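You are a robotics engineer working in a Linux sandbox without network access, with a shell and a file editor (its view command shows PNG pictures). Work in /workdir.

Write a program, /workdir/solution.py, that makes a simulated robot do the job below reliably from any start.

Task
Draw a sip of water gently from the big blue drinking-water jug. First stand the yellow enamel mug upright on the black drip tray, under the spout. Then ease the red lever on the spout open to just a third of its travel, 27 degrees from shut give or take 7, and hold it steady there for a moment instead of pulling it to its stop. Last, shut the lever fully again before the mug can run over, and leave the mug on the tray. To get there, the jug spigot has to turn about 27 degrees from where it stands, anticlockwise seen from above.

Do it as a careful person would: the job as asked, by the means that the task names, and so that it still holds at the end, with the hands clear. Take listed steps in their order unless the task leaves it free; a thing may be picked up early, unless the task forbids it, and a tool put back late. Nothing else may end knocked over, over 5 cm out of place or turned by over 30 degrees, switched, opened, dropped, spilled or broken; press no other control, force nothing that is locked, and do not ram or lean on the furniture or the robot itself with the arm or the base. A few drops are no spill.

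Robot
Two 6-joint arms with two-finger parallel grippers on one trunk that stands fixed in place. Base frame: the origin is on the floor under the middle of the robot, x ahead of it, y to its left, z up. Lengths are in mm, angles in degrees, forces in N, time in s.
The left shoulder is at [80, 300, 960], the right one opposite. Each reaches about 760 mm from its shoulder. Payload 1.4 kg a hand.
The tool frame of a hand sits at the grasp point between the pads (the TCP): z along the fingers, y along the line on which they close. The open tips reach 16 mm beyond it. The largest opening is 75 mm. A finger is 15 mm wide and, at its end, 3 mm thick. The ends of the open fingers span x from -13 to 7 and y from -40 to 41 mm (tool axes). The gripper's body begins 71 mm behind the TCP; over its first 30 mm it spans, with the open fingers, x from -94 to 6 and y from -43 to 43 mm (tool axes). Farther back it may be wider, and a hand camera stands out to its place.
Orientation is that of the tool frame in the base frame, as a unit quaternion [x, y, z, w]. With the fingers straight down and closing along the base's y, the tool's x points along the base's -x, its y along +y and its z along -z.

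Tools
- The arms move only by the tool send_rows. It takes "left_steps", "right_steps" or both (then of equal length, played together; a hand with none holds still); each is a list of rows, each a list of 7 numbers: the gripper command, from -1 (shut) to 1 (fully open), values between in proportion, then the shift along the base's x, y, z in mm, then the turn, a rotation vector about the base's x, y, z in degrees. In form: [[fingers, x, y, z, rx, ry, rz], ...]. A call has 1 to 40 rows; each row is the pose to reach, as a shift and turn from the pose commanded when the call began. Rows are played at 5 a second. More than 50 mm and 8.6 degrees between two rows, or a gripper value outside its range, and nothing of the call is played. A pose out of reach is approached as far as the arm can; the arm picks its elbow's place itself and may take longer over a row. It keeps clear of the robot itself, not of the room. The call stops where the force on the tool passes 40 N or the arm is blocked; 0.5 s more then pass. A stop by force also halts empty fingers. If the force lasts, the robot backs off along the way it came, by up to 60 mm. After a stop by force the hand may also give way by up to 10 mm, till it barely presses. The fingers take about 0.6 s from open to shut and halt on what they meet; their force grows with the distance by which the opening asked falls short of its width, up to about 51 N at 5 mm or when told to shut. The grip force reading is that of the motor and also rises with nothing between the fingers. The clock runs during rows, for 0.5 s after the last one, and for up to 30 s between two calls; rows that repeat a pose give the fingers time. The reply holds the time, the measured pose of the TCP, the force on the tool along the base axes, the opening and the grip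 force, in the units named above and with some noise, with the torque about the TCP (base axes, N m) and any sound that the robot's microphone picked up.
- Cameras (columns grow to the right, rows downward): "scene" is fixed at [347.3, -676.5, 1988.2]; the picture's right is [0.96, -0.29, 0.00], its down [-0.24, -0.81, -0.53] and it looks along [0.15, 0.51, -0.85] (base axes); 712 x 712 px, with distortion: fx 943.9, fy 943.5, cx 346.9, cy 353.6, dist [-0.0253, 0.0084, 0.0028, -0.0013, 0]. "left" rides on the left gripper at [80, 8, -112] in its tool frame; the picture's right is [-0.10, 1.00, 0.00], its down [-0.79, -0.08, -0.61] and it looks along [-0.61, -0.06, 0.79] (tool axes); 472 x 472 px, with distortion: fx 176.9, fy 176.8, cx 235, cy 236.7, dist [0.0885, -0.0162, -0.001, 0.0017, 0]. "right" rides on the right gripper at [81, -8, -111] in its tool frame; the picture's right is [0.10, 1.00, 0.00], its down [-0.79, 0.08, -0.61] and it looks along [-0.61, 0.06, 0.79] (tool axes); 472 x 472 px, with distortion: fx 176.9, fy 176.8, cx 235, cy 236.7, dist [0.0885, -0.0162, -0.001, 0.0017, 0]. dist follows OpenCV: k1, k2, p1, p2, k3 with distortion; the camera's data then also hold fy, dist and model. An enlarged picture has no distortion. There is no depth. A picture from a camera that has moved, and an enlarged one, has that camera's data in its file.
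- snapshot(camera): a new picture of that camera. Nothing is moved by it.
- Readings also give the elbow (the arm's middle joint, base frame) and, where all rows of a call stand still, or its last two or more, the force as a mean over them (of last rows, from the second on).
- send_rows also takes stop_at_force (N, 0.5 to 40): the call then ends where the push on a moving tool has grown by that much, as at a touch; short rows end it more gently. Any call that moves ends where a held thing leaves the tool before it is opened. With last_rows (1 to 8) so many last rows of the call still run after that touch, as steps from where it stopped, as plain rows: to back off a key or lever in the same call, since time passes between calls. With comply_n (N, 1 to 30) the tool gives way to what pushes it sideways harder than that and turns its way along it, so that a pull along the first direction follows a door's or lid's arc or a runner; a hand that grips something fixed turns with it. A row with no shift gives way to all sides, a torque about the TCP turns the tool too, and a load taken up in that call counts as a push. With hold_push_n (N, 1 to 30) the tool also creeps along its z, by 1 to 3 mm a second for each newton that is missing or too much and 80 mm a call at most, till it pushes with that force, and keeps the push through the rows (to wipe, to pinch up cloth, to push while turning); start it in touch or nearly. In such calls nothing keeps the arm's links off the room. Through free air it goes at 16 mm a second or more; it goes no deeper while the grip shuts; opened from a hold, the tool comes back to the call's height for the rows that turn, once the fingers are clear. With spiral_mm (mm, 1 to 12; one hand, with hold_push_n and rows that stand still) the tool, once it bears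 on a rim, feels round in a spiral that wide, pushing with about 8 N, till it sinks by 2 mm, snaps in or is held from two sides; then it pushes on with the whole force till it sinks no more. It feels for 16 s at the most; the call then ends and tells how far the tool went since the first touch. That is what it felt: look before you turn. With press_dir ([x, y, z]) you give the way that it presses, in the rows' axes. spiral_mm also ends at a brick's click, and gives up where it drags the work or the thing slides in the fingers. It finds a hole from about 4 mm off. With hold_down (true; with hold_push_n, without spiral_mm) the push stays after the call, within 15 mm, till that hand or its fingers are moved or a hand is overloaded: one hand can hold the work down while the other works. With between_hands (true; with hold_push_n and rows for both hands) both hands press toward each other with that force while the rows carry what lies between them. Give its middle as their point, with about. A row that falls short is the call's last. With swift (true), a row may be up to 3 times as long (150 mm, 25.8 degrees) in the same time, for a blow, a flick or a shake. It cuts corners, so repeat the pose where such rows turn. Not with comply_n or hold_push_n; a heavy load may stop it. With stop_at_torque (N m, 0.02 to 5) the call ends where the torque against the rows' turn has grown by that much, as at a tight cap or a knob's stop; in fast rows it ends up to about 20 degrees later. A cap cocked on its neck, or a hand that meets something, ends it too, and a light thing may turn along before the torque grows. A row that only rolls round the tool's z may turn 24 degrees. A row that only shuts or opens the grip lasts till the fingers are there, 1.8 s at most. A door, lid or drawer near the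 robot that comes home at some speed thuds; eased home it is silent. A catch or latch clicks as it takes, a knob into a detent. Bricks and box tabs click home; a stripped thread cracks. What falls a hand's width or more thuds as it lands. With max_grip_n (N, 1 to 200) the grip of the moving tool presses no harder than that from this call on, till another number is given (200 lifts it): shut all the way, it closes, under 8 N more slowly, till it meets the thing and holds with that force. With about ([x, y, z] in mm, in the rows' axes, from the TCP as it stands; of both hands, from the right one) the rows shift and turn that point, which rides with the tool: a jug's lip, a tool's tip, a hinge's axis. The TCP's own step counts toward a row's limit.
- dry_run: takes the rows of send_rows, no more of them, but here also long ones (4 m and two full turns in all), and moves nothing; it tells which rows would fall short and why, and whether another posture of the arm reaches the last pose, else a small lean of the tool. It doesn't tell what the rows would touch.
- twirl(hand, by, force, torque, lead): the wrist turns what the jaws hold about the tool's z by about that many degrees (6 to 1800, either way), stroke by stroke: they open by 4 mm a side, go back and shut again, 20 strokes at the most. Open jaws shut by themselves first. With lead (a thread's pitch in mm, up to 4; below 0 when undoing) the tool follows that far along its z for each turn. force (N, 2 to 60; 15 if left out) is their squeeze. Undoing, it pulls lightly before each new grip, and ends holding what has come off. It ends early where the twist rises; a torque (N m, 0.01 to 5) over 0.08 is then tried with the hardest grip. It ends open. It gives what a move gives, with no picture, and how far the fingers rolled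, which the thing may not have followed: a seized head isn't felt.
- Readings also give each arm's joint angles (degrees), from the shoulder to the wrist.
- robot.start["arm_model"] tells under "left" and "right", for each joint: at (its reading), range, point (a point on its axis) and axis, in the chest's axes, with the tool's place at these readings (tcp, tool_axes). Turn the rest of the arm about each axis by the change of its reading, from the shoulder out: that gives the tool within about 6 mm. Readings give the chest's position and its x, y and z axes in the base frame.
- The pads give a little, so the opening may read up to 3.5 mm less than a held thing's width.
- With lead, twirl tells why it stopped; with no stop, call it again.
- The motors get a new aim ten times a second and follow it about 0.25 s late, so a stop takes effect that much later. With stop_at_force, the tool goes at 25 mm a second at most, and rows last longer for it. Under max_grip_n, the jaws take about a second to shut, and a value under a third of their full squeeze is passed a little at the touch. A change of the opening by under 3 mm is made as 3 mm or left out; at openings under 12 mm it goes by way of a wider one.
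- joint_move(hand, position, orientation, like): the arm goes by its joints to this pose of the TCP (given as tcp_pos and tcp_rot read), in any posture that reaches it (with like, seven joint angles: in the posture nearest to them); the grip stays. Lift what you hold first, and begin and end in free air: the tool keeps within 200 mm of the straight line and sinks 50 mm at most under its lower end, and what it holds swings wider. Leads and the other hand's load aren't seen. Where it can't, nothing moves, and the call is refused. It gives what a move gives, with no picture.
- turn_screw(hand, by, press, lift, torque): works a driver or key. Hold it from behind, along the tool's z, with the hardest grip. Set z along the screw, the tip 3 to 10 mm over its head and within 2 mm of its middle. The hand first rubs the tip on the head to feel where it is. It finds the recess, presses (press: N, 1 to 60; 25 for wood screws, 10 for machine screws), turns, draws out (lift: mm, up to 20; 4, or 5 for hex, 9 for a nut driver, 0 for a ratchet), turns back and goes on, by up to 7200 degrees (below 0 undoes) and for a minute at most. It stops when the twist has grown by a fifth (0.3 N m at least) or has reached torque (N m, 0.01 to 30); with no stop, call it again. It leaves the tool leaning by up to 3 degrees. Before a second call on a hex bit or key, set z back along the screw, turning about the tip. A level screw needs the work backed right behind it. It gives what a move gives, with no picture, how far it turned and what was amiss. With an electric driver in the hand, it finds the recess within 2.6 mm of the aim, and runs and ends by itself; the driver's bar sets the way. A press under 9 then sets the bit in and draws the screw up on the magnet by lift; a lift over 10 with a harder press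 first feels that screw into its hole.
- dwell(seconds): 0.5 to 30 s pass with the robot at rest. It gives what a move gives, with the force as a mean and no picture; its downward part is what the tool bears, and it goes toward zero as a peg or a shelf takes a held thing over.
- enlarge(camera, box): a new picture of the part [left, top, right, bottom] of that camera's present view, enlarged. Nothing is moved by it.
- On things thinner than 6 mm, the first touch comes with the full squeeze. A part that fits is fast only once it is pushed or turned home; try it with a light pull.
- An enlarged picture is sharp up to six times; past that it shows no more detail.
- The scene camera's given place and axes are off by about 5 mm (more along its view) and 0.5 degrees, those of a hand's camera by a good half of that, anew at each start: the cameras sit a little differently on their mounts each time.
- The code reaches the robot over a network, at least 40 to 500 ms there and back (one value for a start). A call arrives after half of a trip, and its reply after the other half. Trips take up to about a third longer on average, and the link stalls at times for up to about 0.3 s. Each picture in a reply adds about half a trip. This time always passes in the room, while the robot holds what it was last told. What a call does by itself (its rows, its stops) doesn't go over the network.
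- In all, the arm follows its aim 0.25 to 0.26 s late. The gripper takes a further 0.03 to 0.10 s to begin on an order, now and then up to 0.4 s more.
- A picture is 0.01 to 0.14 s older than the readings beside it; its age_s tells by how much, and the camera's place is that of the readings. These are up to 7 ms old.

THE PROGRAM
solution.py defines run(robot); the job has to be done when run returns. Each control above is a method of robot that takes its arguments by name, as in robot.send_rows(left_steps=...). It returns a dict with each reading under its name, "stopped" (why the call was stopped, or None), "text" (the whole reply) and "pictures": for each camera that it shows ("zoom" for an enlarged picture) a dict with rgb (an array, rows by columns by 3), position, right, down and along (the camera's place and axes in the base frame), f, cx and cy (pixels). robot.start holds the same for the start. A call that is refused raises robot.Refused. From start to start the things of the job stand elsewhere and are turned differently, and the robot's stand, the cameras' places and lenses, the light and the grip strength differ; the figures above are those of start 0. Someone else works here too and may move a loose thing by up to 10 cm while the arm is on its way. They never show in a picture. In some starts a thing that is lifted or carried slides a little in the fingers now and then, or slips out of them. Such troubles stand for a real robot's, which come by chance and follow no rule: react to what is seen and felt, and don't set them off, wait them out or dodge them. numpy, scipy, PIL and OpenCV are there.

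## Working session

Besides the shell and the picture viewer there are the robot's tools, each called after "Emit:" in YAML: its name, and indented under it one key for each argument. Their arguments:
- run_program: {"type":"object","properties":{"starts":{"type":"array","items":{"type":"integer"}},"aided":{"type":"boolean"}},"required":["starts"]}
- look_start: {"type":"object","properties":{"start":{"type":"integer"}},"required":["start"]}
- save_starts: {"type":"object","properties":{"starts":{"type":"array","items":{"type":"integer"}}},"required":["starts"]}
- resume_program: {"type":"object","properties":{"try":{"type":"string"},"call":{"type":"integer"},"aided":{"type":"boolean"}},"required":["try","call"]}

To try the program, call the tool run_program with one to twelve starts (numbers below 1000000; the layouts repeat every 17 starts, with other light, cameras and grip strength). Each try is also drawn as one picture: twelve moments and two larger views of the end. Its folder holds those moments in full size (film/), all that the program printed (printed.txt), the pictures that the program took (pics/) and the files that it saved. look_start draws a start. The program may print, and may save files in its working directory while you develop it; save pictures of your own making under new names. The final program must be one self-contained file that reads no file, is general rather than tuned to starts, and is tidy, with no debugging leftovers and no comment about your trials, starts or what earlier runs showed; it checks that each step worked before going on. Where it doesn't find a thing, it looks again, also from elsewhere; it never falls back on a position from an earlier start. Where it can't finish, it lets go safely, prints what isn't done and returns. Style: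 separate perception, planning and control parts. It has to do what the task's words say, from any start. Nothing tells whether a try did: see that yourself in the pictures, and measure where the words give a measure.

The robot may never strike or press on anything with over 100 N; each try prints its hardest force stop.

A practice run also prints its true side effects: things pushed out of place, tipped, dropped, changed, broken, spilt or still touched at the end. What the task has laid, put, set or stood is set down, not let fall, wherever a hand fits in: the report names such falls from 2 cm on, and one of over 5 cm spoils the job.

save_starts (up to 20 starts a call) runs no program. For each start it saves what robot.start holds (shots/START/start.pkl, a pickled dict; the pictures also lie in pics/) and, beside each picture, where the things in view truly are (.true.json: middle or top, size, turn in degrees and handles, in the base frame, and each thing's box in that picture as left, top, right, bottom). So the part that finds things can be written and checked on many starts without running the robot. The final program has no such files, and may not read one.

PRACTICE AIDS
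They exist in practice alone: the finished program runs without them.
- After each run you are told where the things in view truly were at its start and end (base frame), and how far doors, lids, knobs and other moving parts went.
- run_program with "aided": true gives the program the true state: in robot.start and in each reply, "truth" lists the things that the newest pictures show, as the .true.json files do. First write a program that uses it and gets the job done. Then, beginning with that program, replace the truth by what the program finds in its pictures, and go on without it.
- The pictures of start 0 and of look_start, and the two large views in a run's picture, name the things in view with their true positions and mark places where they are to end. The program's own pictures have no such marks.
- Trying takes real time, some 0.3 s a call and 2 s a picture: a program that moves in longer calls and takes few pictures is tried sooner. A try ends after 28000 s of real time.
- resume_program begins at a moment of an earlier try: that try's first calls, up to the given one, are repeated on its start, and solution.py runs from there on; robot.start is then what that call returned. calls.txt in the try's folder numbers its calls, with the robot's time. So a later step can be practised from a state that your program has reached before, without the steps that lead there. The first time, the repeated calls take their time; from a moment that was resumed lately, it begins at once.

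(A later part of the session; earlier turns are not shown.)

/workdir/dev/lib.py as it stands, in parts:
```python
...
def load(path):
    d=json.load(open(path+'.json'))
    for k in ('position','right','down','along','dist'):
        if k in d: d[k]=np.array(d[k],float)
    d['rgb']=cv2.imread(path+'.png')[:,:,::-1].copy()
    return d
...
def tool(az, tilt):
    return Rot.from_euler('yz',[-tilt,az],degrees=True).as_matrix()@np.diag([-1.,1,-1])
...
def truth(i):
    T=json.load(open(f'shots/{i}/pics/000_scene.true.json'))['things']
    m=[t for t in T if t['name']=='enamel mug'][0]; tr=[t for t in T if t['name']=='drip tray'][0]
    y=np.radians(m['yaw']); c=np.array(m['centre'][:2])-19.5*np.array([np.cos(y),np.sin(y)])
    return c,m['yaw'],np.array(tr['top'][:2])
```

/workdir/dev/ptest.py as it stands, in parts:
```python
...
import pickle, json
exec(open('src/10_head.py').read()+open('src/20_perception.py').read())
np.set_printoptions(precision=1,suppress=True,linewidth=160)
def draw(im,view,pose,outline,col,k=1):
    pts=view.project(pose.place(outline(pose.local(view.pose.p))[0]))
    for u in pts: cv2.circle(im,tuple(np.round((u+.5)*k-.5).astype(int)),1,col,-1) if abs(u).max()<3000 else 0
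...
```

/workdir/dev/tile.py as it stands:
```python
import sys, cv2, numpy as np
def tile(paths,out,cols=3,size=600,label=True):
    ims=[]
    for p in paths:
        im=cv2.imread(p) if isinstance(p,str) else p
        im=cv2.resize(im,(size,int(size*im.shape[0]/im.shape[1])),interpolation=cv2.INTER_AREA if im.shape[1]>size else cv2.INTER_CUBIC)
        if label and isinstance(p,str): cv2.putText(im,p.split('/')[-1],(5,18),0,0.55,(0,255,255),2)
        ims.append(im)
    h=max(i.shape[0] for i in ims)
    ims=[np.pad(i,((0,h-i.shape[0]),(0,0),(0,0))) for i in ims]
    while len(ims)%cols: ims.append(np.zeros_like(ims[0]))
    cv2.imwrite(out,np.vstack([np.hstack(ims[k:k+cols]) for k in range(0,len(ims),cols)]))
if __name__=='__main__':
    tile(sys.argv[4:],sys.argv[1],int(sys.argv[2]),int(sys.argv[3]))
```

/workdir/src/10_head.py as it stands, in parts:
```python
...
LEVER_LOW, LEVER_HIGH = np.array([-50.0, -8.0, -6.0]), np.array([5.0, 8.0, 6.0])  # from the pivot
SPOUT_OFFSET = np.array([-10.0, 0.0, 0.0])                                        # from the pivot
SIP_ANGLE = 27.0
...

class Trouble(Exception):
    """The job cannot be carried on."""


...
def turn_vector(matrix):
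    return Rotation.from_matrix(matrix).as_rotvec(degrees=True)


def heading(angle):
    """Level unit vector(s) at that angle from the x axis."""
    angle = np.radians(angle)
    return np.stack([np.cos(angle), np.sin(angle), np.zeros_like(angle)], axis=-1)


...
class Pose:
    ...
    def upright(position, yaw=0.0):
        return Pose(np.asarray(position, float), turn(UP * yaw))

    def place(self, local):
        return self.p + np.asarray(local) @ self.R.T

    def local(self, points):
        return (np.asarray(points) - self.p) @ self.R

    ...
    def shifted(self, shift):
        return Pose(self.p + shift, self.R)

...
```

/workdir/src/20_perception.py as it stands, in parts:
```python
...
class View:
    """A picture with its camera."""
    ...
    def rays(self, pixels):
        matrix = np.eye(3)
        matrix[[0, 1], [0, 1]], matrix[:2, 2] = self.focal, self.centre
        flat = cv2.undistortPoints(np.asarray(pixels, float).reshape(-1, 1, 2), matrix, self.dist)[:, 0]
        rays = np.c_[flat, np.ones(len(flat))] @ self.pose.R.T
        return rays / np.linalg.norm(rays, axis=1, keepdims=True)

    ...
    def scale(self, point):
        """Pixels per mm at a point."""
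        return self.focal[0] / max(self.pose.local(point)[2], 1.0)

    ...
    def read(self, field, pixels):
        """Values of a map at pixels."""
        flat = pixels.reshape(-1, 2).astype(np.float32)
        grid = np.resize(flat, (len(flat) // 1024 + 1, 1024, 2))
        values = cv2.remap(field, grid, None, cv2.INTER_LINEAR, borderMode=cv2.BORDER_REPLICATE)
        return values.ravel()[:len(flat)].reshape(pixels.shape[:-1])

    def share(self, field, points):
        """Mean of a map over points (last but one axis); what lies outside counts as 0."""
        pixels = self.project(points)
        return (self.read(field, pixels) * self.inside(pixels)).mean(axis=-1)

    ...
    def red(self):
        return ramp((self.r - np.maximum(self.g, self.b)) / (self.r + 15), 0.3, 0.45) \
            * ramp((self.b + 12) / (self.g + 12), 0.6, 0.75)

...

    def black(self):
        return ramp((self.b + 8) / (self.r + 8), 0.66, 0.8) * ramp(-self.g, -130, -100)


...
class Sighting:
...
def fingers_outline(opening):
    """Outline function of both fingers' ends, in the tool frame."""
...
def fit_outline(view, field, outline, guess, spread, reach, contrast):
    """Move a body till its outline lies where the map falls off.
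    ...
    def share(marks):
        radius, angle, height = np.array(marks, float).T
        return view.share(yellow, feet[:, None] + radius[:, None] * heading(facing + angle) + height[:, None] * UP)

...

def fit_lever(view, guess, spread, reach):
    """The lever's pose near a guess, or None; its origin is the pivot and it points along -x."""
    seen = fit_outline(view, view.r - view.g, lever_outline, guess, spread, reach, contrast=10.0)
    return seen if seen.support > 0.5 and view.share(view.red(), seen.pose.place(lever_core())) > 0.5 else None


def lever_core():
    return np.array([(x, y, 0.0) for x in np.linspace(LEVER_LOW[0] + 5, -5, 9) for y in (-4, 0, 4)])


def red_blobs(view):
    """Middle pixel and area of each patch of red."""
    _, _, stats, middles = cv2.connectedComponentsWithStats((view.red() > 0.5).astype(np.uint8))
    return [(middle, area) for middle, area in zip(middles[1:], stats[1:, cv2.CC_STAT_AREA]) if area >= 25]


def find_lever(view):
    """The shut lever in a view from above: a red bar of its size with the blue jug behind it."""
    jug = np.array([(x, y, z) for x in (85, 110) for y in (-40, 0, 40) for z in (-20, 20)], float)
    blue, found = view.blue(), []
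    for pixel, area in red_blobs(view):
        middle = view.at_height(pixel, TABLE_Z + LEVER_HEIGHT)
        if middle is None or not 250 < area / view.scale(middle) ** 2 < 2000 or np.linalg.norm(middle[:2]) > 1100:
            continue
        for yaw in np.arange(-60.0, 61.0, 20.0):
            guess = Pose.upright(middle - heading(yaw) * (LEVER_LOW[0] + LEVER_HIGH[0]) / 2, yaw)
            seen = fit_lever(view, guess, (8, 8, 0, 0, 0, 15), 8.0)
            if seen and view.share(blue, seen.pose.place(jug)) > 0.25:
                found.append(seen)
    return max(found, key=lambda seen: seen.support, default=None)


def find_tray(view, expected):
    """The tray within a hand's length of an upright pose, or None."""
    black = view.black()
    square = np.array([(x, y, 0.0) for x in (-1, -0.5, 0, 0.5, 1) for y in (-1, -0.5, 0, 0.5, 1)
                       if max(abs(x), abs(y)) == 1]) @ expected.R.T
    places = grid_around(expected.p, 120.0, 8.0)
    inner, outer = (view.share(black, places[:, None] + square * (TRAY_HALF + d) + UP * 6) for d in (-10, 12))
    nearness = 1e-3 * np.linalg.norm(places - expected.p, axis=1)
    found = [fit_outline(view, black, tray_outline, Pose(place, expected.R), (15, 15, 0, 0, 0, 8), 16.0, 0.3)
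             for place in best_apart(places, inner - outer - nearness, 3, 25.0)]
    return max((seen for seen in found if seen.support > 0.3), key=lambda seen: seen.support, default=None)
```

View /workdir/dev/t.png

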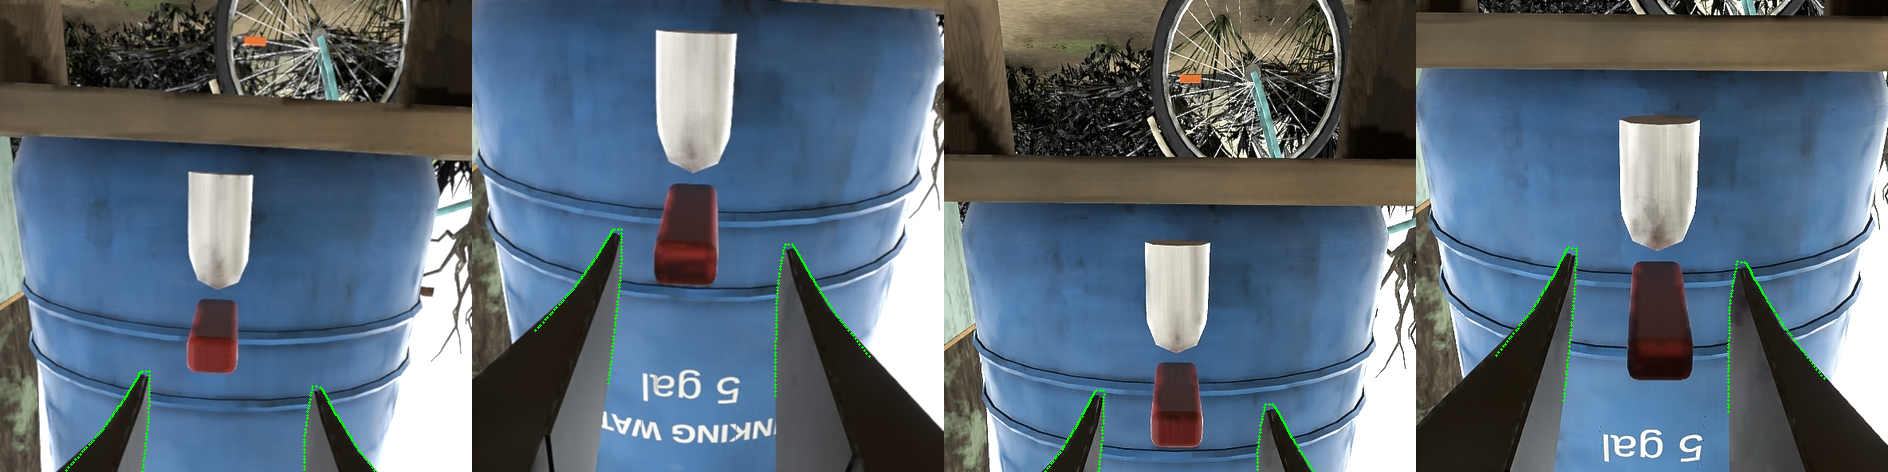

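```bash
cd /workdir && cat > dev/x.py <<'EOF'
import sys; sys.path.insert(0,'dev')
from lib import *
for i in range(17):
    m,y,t=truth(i); print(i,m,round(y),t,m-t)
s=pickle.load(open('shots/0/start.pkl','rb')); print(s['arm_model']['left']); print([k for k in s])
EOF
python3 dev/x.py; sed -n 53,72p runs/003_start1/printed.txt | cut -c1-250
```

```text
0 [580.6 142.7] -74 [725. -60.] [-144.4  202.7]
1 [517.  124.7] -121 [675. -10.] [-158.   134.7]
2 [508.  115.6] 128 [675.  40.] [-167.    75.6]
3 [620.4 216.3] 106 [675.  40.] [-54.6 176.3]
4 [284.8  72.1] 156 [475. -10.] [-190.2   82.1]
5 [585.  125.8] -105 [625. -60.] [-40.  185.8]
6 [503.1  63.5] 151 [675. -10.] [-171.9   73.5]
7 [429.1  55.7] 158 [625. -10.] [-195.9   65.7]
8 [454.4  70.6] 97 [675. -10.] [-220.6   80.6]
9 [311.6 136.7] -5 [475. -10.] [-163.4  146.7]
10 [535.4  86.1] 153 [725. -10.] [-189.6   96.1]
11 [543.5 172.5] -64 [725. -10.] [-181.5  182.5]
12 [450.5 151.2] 126 [625. -10.] [-174.5  161.2]
13 [588.5 150.7] 1 [675. -60.] [-86.5 210.7]
14 [520.  173.4] -167 [725. -10.] [-205.   183.4]
15 [473.6 153.8] 80 [575. -10.] [-101.4  163.8]
16 [487.7 178.5] 89 [725. -10.] [-237.3  188.5]
{'at': [-0.44, 26.73, 0.0, 93.35, 59.37, 89.33, -0.34], 'range': [[-148.0, 173.0], [-88.0, 118.0], [0.0, 0.0], [2.0, 175.0], [-88.0, 88.0], [2.0, 178.0], [-118.0, 118.0]], 'point': [[60.0, 300.0, -40.9], [80.0, 300.1, 0.0], [80.0, 300.1, 0.0], [198.7, 301.0, 235.8], [440.8, 302.9, 164.9], [481.0, 303.2, 91.3], [441.9, 302.5, 55.6]], 'axis': [[0.0, 0.0, -1.0], [-0.0076, 1.0, 0.0], [0.0, 0.0, 0.0], [-0.0076, 1.0, 0.0], [-0.0076, 1.0, 0.0], [0.9999, 0.0076, 0.0097], [-0.0098, 0.0117, 0.9999]], 'slides': [False, False, False, False, False, False, False], 'tcp': [399.2, 300.9, -75.8], 'tool_axes': [[-1.0, -0.0017, -0.0098], [-0.0016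, 0.9999, -0.0117], [0.0098, -0.0117, -0.9999]]}
['stopped', 'text', 'clock', 'left_tcp_pos', 'left_tcp_rot', 'left_ft_force', 'left_ft_torque', 'left_width', 'left_finger_force', 'left_joint angles', 'left_elbow', 'right_tcp_pos', 'right_tcp_rot', 'right_ft_force', 'right_ft_torque', 'right_width', 'right_finger_force', 'right_joint angles', 'right_elbow', 'chest position', 'chest axes', 'pictures', 'arm_model']
left_tcp_pos: [397.6, 299.3, 884.6]
left_tcp_rot: [0.005, 1.0, 0.003, 0.001]
left_ft_force: [0.4, 0.9, -0.7]
left_ft_torque: [0.0, 0.0, 0.01]
left_width: 74.9
left_finger_force: 0.0
left_joint angles: [0.3, 26.8, 0.0, 93.3, 59.8, 90.3, -0.3]
left_elbow: [199.0, 299.1, 1196.2]
right_tcp_pos: [650.1, -10.7, 1048.9]
right_tcp_rot: [0.011, 0.764, -0.019, 0.645]
right_ft_force: [-8.7, -5.5, 0.6]
right_ft_torque: [-0.11, -0.09, 0.37]
right_width: 16.8
right_finger_force: 22.0
right_joint angles: [34.4, 43.4, 0.0, 64.0, -5.4, 126.2, 6.3]
right_elbow: [226.1, -186.1, 1151.7]
right joints allow a turn about the tool's z of: [110.0, -120.0]
chest position: [-0.1, 0.1, 960.0]
chest axes: [[1.0, 0.0, 0.0002], [0.0, 1.0, 0.0001], [-0.0002, -0.0001, 1.0]]
  grip 44.6 0.1
```

```bash
cd /workdir && cat > dev/x.py <<'EOF'
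import sys; sys.path.insert(0,'dev')
from lib import *
for i in (0,3,4,9,13,16):
    m,y,t=truth(i); print(i,'mug',m-t)
    for th in json.load(open(f'shots/{i}/pics/000_scene.true.json'))['things']:
        c=th.get('centre',th.get('top')); print('    ',th['name'],None if c is None else np.array(c)-[*t,0],th.get('size'),th.get('yaw'))
EOF
python3 dev/x.py; ls runs/003_start10/film; python3 dev/tile.py dev/t.png 3 640 runs/003_start10/pics/0{15,24,27}_scene.png
```

```text
0 mug [-144.4  202.7]
     enamel mug [-139.  184.  840.] [119.0, 80.0, 80.0] -74.0
     drip tray [  0.   0. 804.] [150.0, 150.0] -90.0
     jug spigot [ -13.    0. 1048.] None None
     burger bun [-146.  365.  835.] None None
     burger bun [-145.  480.  835.] None None
     bread board [-95. 420. 807.] [260.0, 240.0, 14.0] -90.0
     corn cob [-25. 365. 838.] [86.0, 47.0, 47.0] -90.0
     corn cob [-25. 480. 838.] [86.0, 47.0, 47.0] -90.0
     drip tray [  0.   0. 806.] [170.0, 170.0, 12.0] -90.0
3 mug [-54.6 176.3]
     enamel mug [-60. 195. 840.] [119.0, 80.0, 80.0] 106.0
     drip tray [  0.   0. 804.] [150.0, 150.0] -90.0
     jug spigot [ -13.    0. 1048.] None None
     burger bun [-146.  365.  835.] None None
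     bread board [-95. 420. 807.] [260.0, 240.0, 14.0] -90.0
     burger bun [-145.  480.  835.] None None
     corn cob [-25. 365. 838.] [86.0, 47.0, 47.0] -90.0
     corn cob [-25. 480. 838.] [86.0, 47.0, 47.0] -90.0
     drip tray [  0.   0. 806.] [170.0, 170.0, 12.0] -90.0
4 mug [-190.2   82.1]
     enamel mug [-208.   90.  840.] [119.0, 80.0, 80.0] 156.0
     drip tray [  0.   0. 804.] [150.0, 150.0] -90.0
     jug spigot [ -13.    0. 1048.] None None
     corn cob [-25. 365. 838.] [86.0, 47.0, 47.0] -90.0
     burger bun [-146.  365.  835.] None None
     bread board [-95. 420. 807.] [260.0, 240.0, 14.0] -90.0
     corn cob [-25. 480. 838.] [86.0, 47.0, 47.0] -90.0
     burger bun [-145.  480.  835.] None None
     egg [195. 380. 821.] [56.0, 43.0, 42.0] -90.0
     egg [175. 460. 821.] [56.0, 43.0, 42.0] -90.0
     drip tray [  0.   0. 806.] [170.0, 170.0, 12.0] -90.0
     enamel bowl [325. 380. 828.] [150.0, 146.0, 56.0] 121.0
9 mug [-163.4  146.7]
     enamel mug [-144.  145.  840.] [119.0, 80.0, 80.0] -5.0
     drip tray [  0.   0. 804.] [150.0, 150.0] -90.0
     jug spigot [ -13.    0. 1048.] None None
     corn cob [-25. 365. 838.] [86.0, 47.0, 47.0] -90.0
     burger bun [-146.  365.  835.] None None
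     bread board [-95. 420. 807.] [260.0, 240.0, 14.0] -90.0
     corn cob [-25. 480. 838.] [86.0, 47.0, 47.0] -90.0
     burger bun [-145.  480.  835.] None None
     egg [195. 380. 821.] [56.0, 43.0, 42.0] -90.0
     egg [175. 460. 821.] [56.0, 43.0, 42.0] -90.0
     drip tray [  0.   0. 806.] [170.0, 170.0, 12.0] -90.0
     enamel bowl [325. 380. 828.] [150.0, 146.0, 56.0] 121.0
13 mug [-86.5 210.7]
     enamel mug [-67. 211. 840.] [119.0, 80.0, 80.0] 1.0
     drip tray [  0.   0. 804.] [150.0, 150.0] -90.0
     jug spigot [ -13.    0. 1048.] None None
     burger bun [-146.  365.  835.] None None
     burger bun [-145.  480.  835.] None None
     bread board [-95. 420. 807.] [260.0, 240.0, 14.0] -90.0
     corn cob [-25. 365. 838.] [86.0, 47.0, 47.0] -90.0
     drip tray [  0.   0. 806.] [170.0, 170.0, 12.0] -90.0
16 mug [-237.3  188.5]
     enamel mug [-237.  208.  840.] [119.0, 80.0, 80.0] 89.0
     drip tray [  0.   0. 804.] [150.0, 150.0] -90.0
     jug spigot [ -13.    0. 1048.] None None
     burger bun [-146.  365.  835.] None None
     burger bun [-145.  480.  835.] None None
     bread board [-95. 420. 807.] [260.0, 240.0, 14.0] -90.0
     corn cob [-25. 365. 838.] [86.0, 47.0, 47.0] -90.0
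     corn cob [-25. 480. 838.] [86.0, 47.0, 47.0] -90.0
     drip tray [  0.   0. 806.] [170.0, 170.0, 12.0] -90.0
00_0s.png
01_0s.png
02_10s.png
03_11s.png
04_16s.png
05_18s.png
06_21s.png
07_24s.png
08_34s.png
09_39s.png
10_49s.png
11_49s.png
```

View /workdir/dev/t.png

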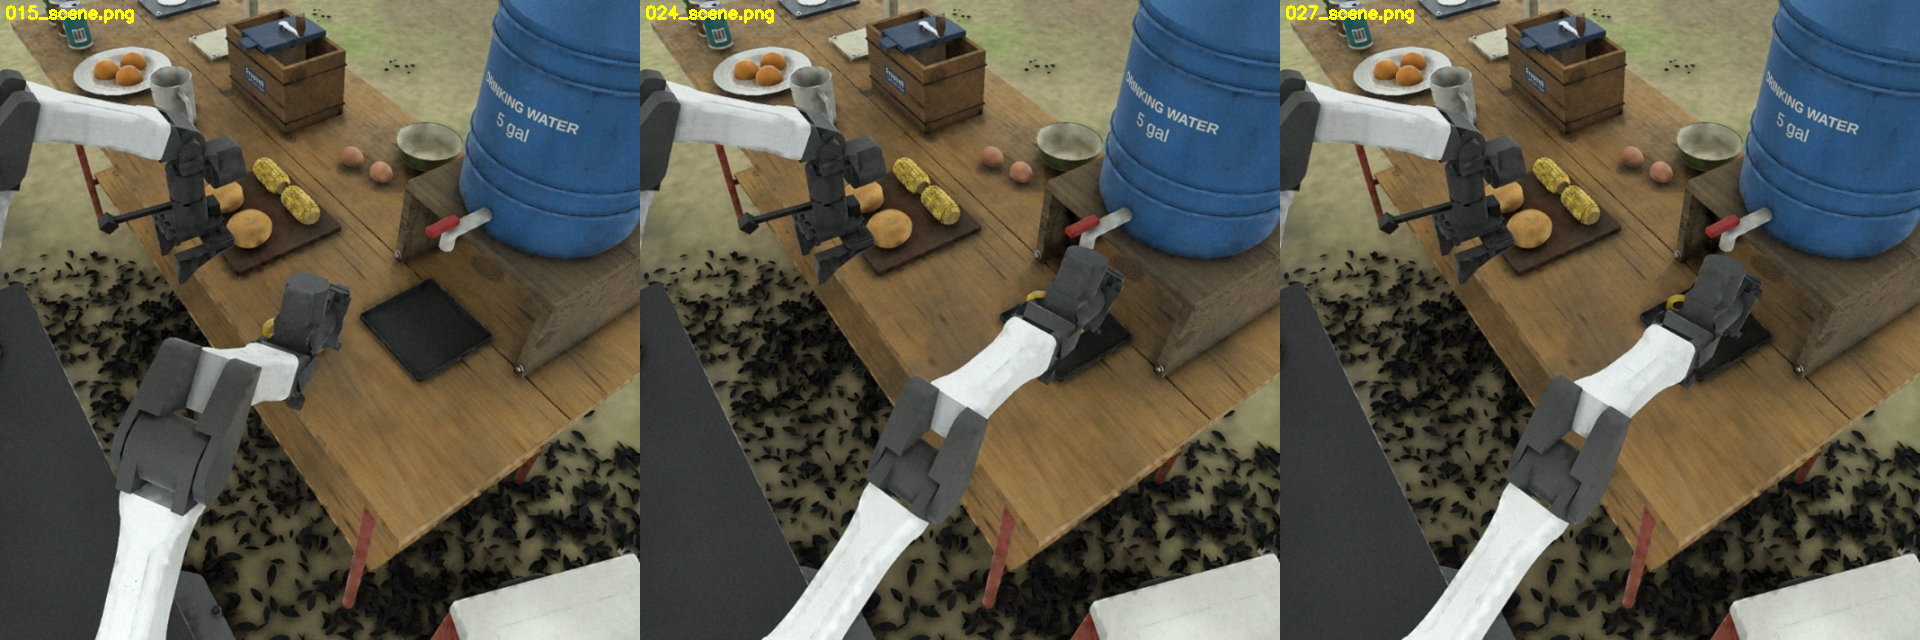

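```bash
cd /workdir && python3 - <<'EOF'
p='src/10_head.py'; s=open(p).read()
s=s.replace('''class Trouble(Exception):
    """The job cannot be carried on."""
''','''class Setback(Exception):
    """A step did not work; it may be tried again."""
''')
open(p,'w').write(s)
p='src/20_perception.py'; s=open(p).read()
s=s.replace('''    def black(self):
''','''    def not_blue(self):
        return np.minimum(self.r - self.b, 10.0)

    def black(self):
''')
s=s.replace('''def fit_lever(view, guess, spread, reach):
    """The lever's pose near a guess, or None; its origin is the pivot and it points along -x."""
    seen = fit_outline(view, view.r - view.g, lever_outline, guess, spread, reach, contrast=10.0)
    return seen if seen.support > 0.5 and view.share(view.red(), seen.pose.place(lever_core())) > 0.5 else None


def lever_core():
    return np.array([(x, y, 0.0) for x in np.linspace(LEVER_LOW[0] + 5, -5, 9) for y in (-4, 0, 4)])
''','''def fit_lever(view, field, guess, spread, reach):
    """The lever's pose near a guess, or None; its origin is the pivot and it points along -x."""
    seen = fit_outline(view, field, lever_outline, guess, spread, reach, contrast=10.0)
    core = np.array([(x, y, 0.0) for x in np.linspace(LEVER_LOW[0] + 3, -5, 9) for y in (-4, 0, 4)])
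    return seen if seen.support > 0.5 and view.share(view.red(), seen.pose.place(core)) > 0.3 else None
''')
s=s.replace("guess = Pose.upright(middle - heading(yaw) * (LEVER_LOW[0] + LEVER_HIGH[0]) / 2, yaw)","guess = Pose.upright(middle - heading(yaw) * LEVER_MIDDLE[0], yaw)")
s=s.replace("seen = fit_lever(view, guess, (8, 8, 0, 0, 0, 15), 8.0)","seen = fit_lever(view, view.r - view.g, guess, (8, 8, 0, 0, 0, 15), 8.0)")
s=s.replace('''def find_tray(''','''def find_lever_ahead(view, expected):
    """The lever in a hand's view from below, with the jug behind it, or None."""
    middle = expected.place(LEVER_MIDDLE)
    distance = np.linalg.norm(middle - view.pose.p)
    guesses = [expected] + [expected.shifted(view.pose.p + distance * view.rays(pixel)[0] - middle)
                            for pixel, area in red_blobs(view) if area / view.scale(middle) ** 2 > 80]
    found = [fit_lever(view, view.not_blue(), guess, (10, 10, 10, 4, 4, 6), 8.0) for guess in guesses]
    return max(filter(None, found), key=lambda seen: seen.support, default=None)


def find_fingers(view, tool, opening):
    """How far, in the tool's axes, the fingers show from where they should against the jug, or None."""
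    seen = fit_outline(view, view.not_blue(), fingers_outline(opening), tool, (4, 4, 4, 0, 0, 0), 9.0, 10.0)
    return tool.local(seen.pose.p) if seen.support > 0.5 else None


def find_tray(''')
open(p,'w').write(s)
p='src/10_head.py'; s=open(p).read()
s=s.replace("SPOUT_OFFSET = ","LEVER_MIDDLE = (LEVER_LOW + LEVER_HIGH) / 2\nSPOUT_OFFSET = ")
open(p,'w').write(s)
EOF
cat > dev/x.py <<'EOF'
import sys; sys.path.insert(0,'dev')
from ptest import *
from tile import tile
ims=[]
for i,piv in ((1,[685,-10,1048.]),(10,[735,-10,1048.])):
  for n in ('039','044','047'):
    v=View(load(f'runs/003_start{i}/pics/{n}_zoom')); L=find_lever_ahead(v,Pose.upright(piv))
    im=v.rgb[:,:,::-1].copy()
    if L: print(i,n,L.pose.p-piv,turn_vector(L.pose.R),round(L.support,2)); draw(im,v,L.pose,lever_outline,(0,255,0))
    else: print(i,n,None)
    ims.append(im)
tile(ims,'dev/t.png',3,472)
EOF
python3 dev/x.py
```

```text
1 039 [  4.9  -3.8 -11. ] [-2.5  0.8  1.4] 1.0
1 044 [ 7.7 -5.  -9.3] [-2.6  1.2  1.3] 1.0
1 047 [ 5.6 -2.6 -9.6] [-2.1  0.5  1.7] 0.75
10 039 [-9.   3.   9.9] [-3.  -1.3  0.7] 1.0
10 044 None
10 047 None
```

View /workdir/dev/t.png

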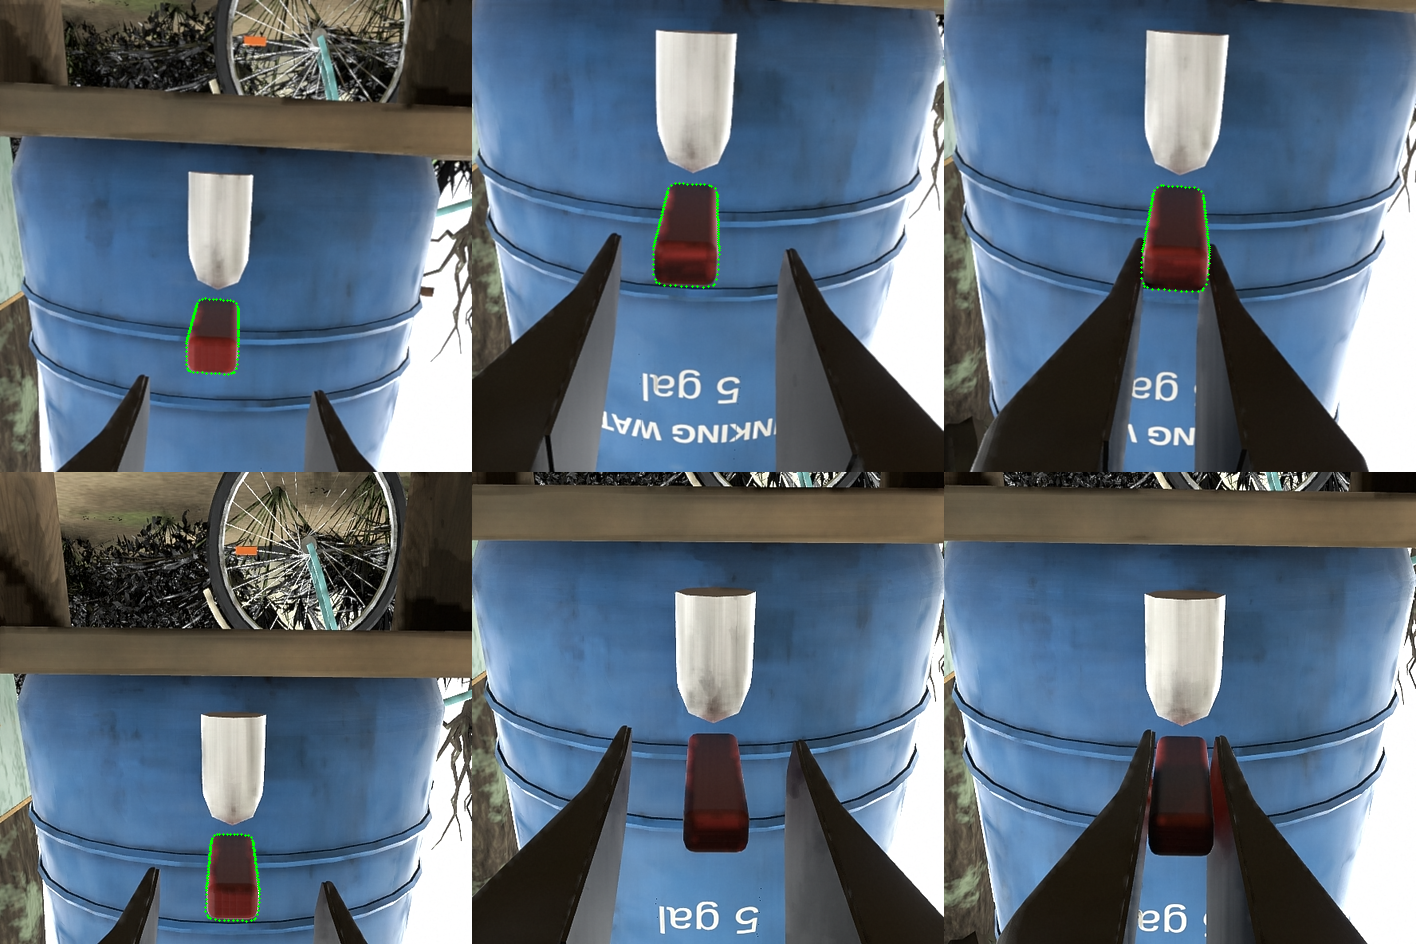

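```bash
cd /workdir && cat > dev/x.py <<'EOF'
import sys; sys.path.insert(0,'dev')
from ptest import *
for i,n in ((10,'044'),(10,'047'),(1,'044')):
    v=View(load(f'runs/003_start{i}/pics/{n}_zoom')); x=243 if i==10 else 215
    ys=range(270,385,14) if i==10 else range(190,285,14)
    print([(int(v.r[y,x]),int(v.g[y,x]),int(v.b[y,x])) for y in ys], 'wood',v.rgb[40,200],'jug',v.rgb[200,100], 'finger',v.rgb[400,70],v.rgb[400,130])
    s=fit_outline(v,v.not_blue(),lever_outline,Pose.upright([726,-7,1058.] if i==10 else [692,-15,1039.]),(10,10,10,4,4,6),8,10); print(s.pose.p,turn_vector(s.pose.R),s.support)
EOF
python3 dev/x.py
```

```text
[(52, 39, 43), (56, 38, 40), (58, 39, 37), (58, 37, 34), (58, 35, 32), (56, 23, 18), (62, 18, 15), (25, 9, 6), (86, 124, 166)] wood [103  91  72] jug [ 85 123 163] finger [26 22 12] [ 95  98 101]
[ 730.1   -7.4 1058.8] [-3.6 -1.1  0.7] 1.0
[(47, 38, 42), (53, 39, 41), (43, 36, 37), (42, 34, 33), (43, 33, 30), (49, 27, 24), (31, 9, 5), (17, 5, 4), (22, 22, 26)] wood [103  92  71] jug [ 85 124 169] finger [ 99 138 180] [29 23 14]
[ 729.8   -6.9 1058.8] [-2.8 -1.3  1.2] 0.5835015741840294
[(55, 44, 48), (59, 42, 43), (61, 39, 38), (60, 37, 35), (81, 27, 21), (80, 29, 26), (48, 21, 19)] wood [231 229 222] jug [ 67 101 140] finger [30 25 18] [120 123 127]
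[ 693.   -15.  1038.7] [-2.6  1.3  1.3] 1.0
```

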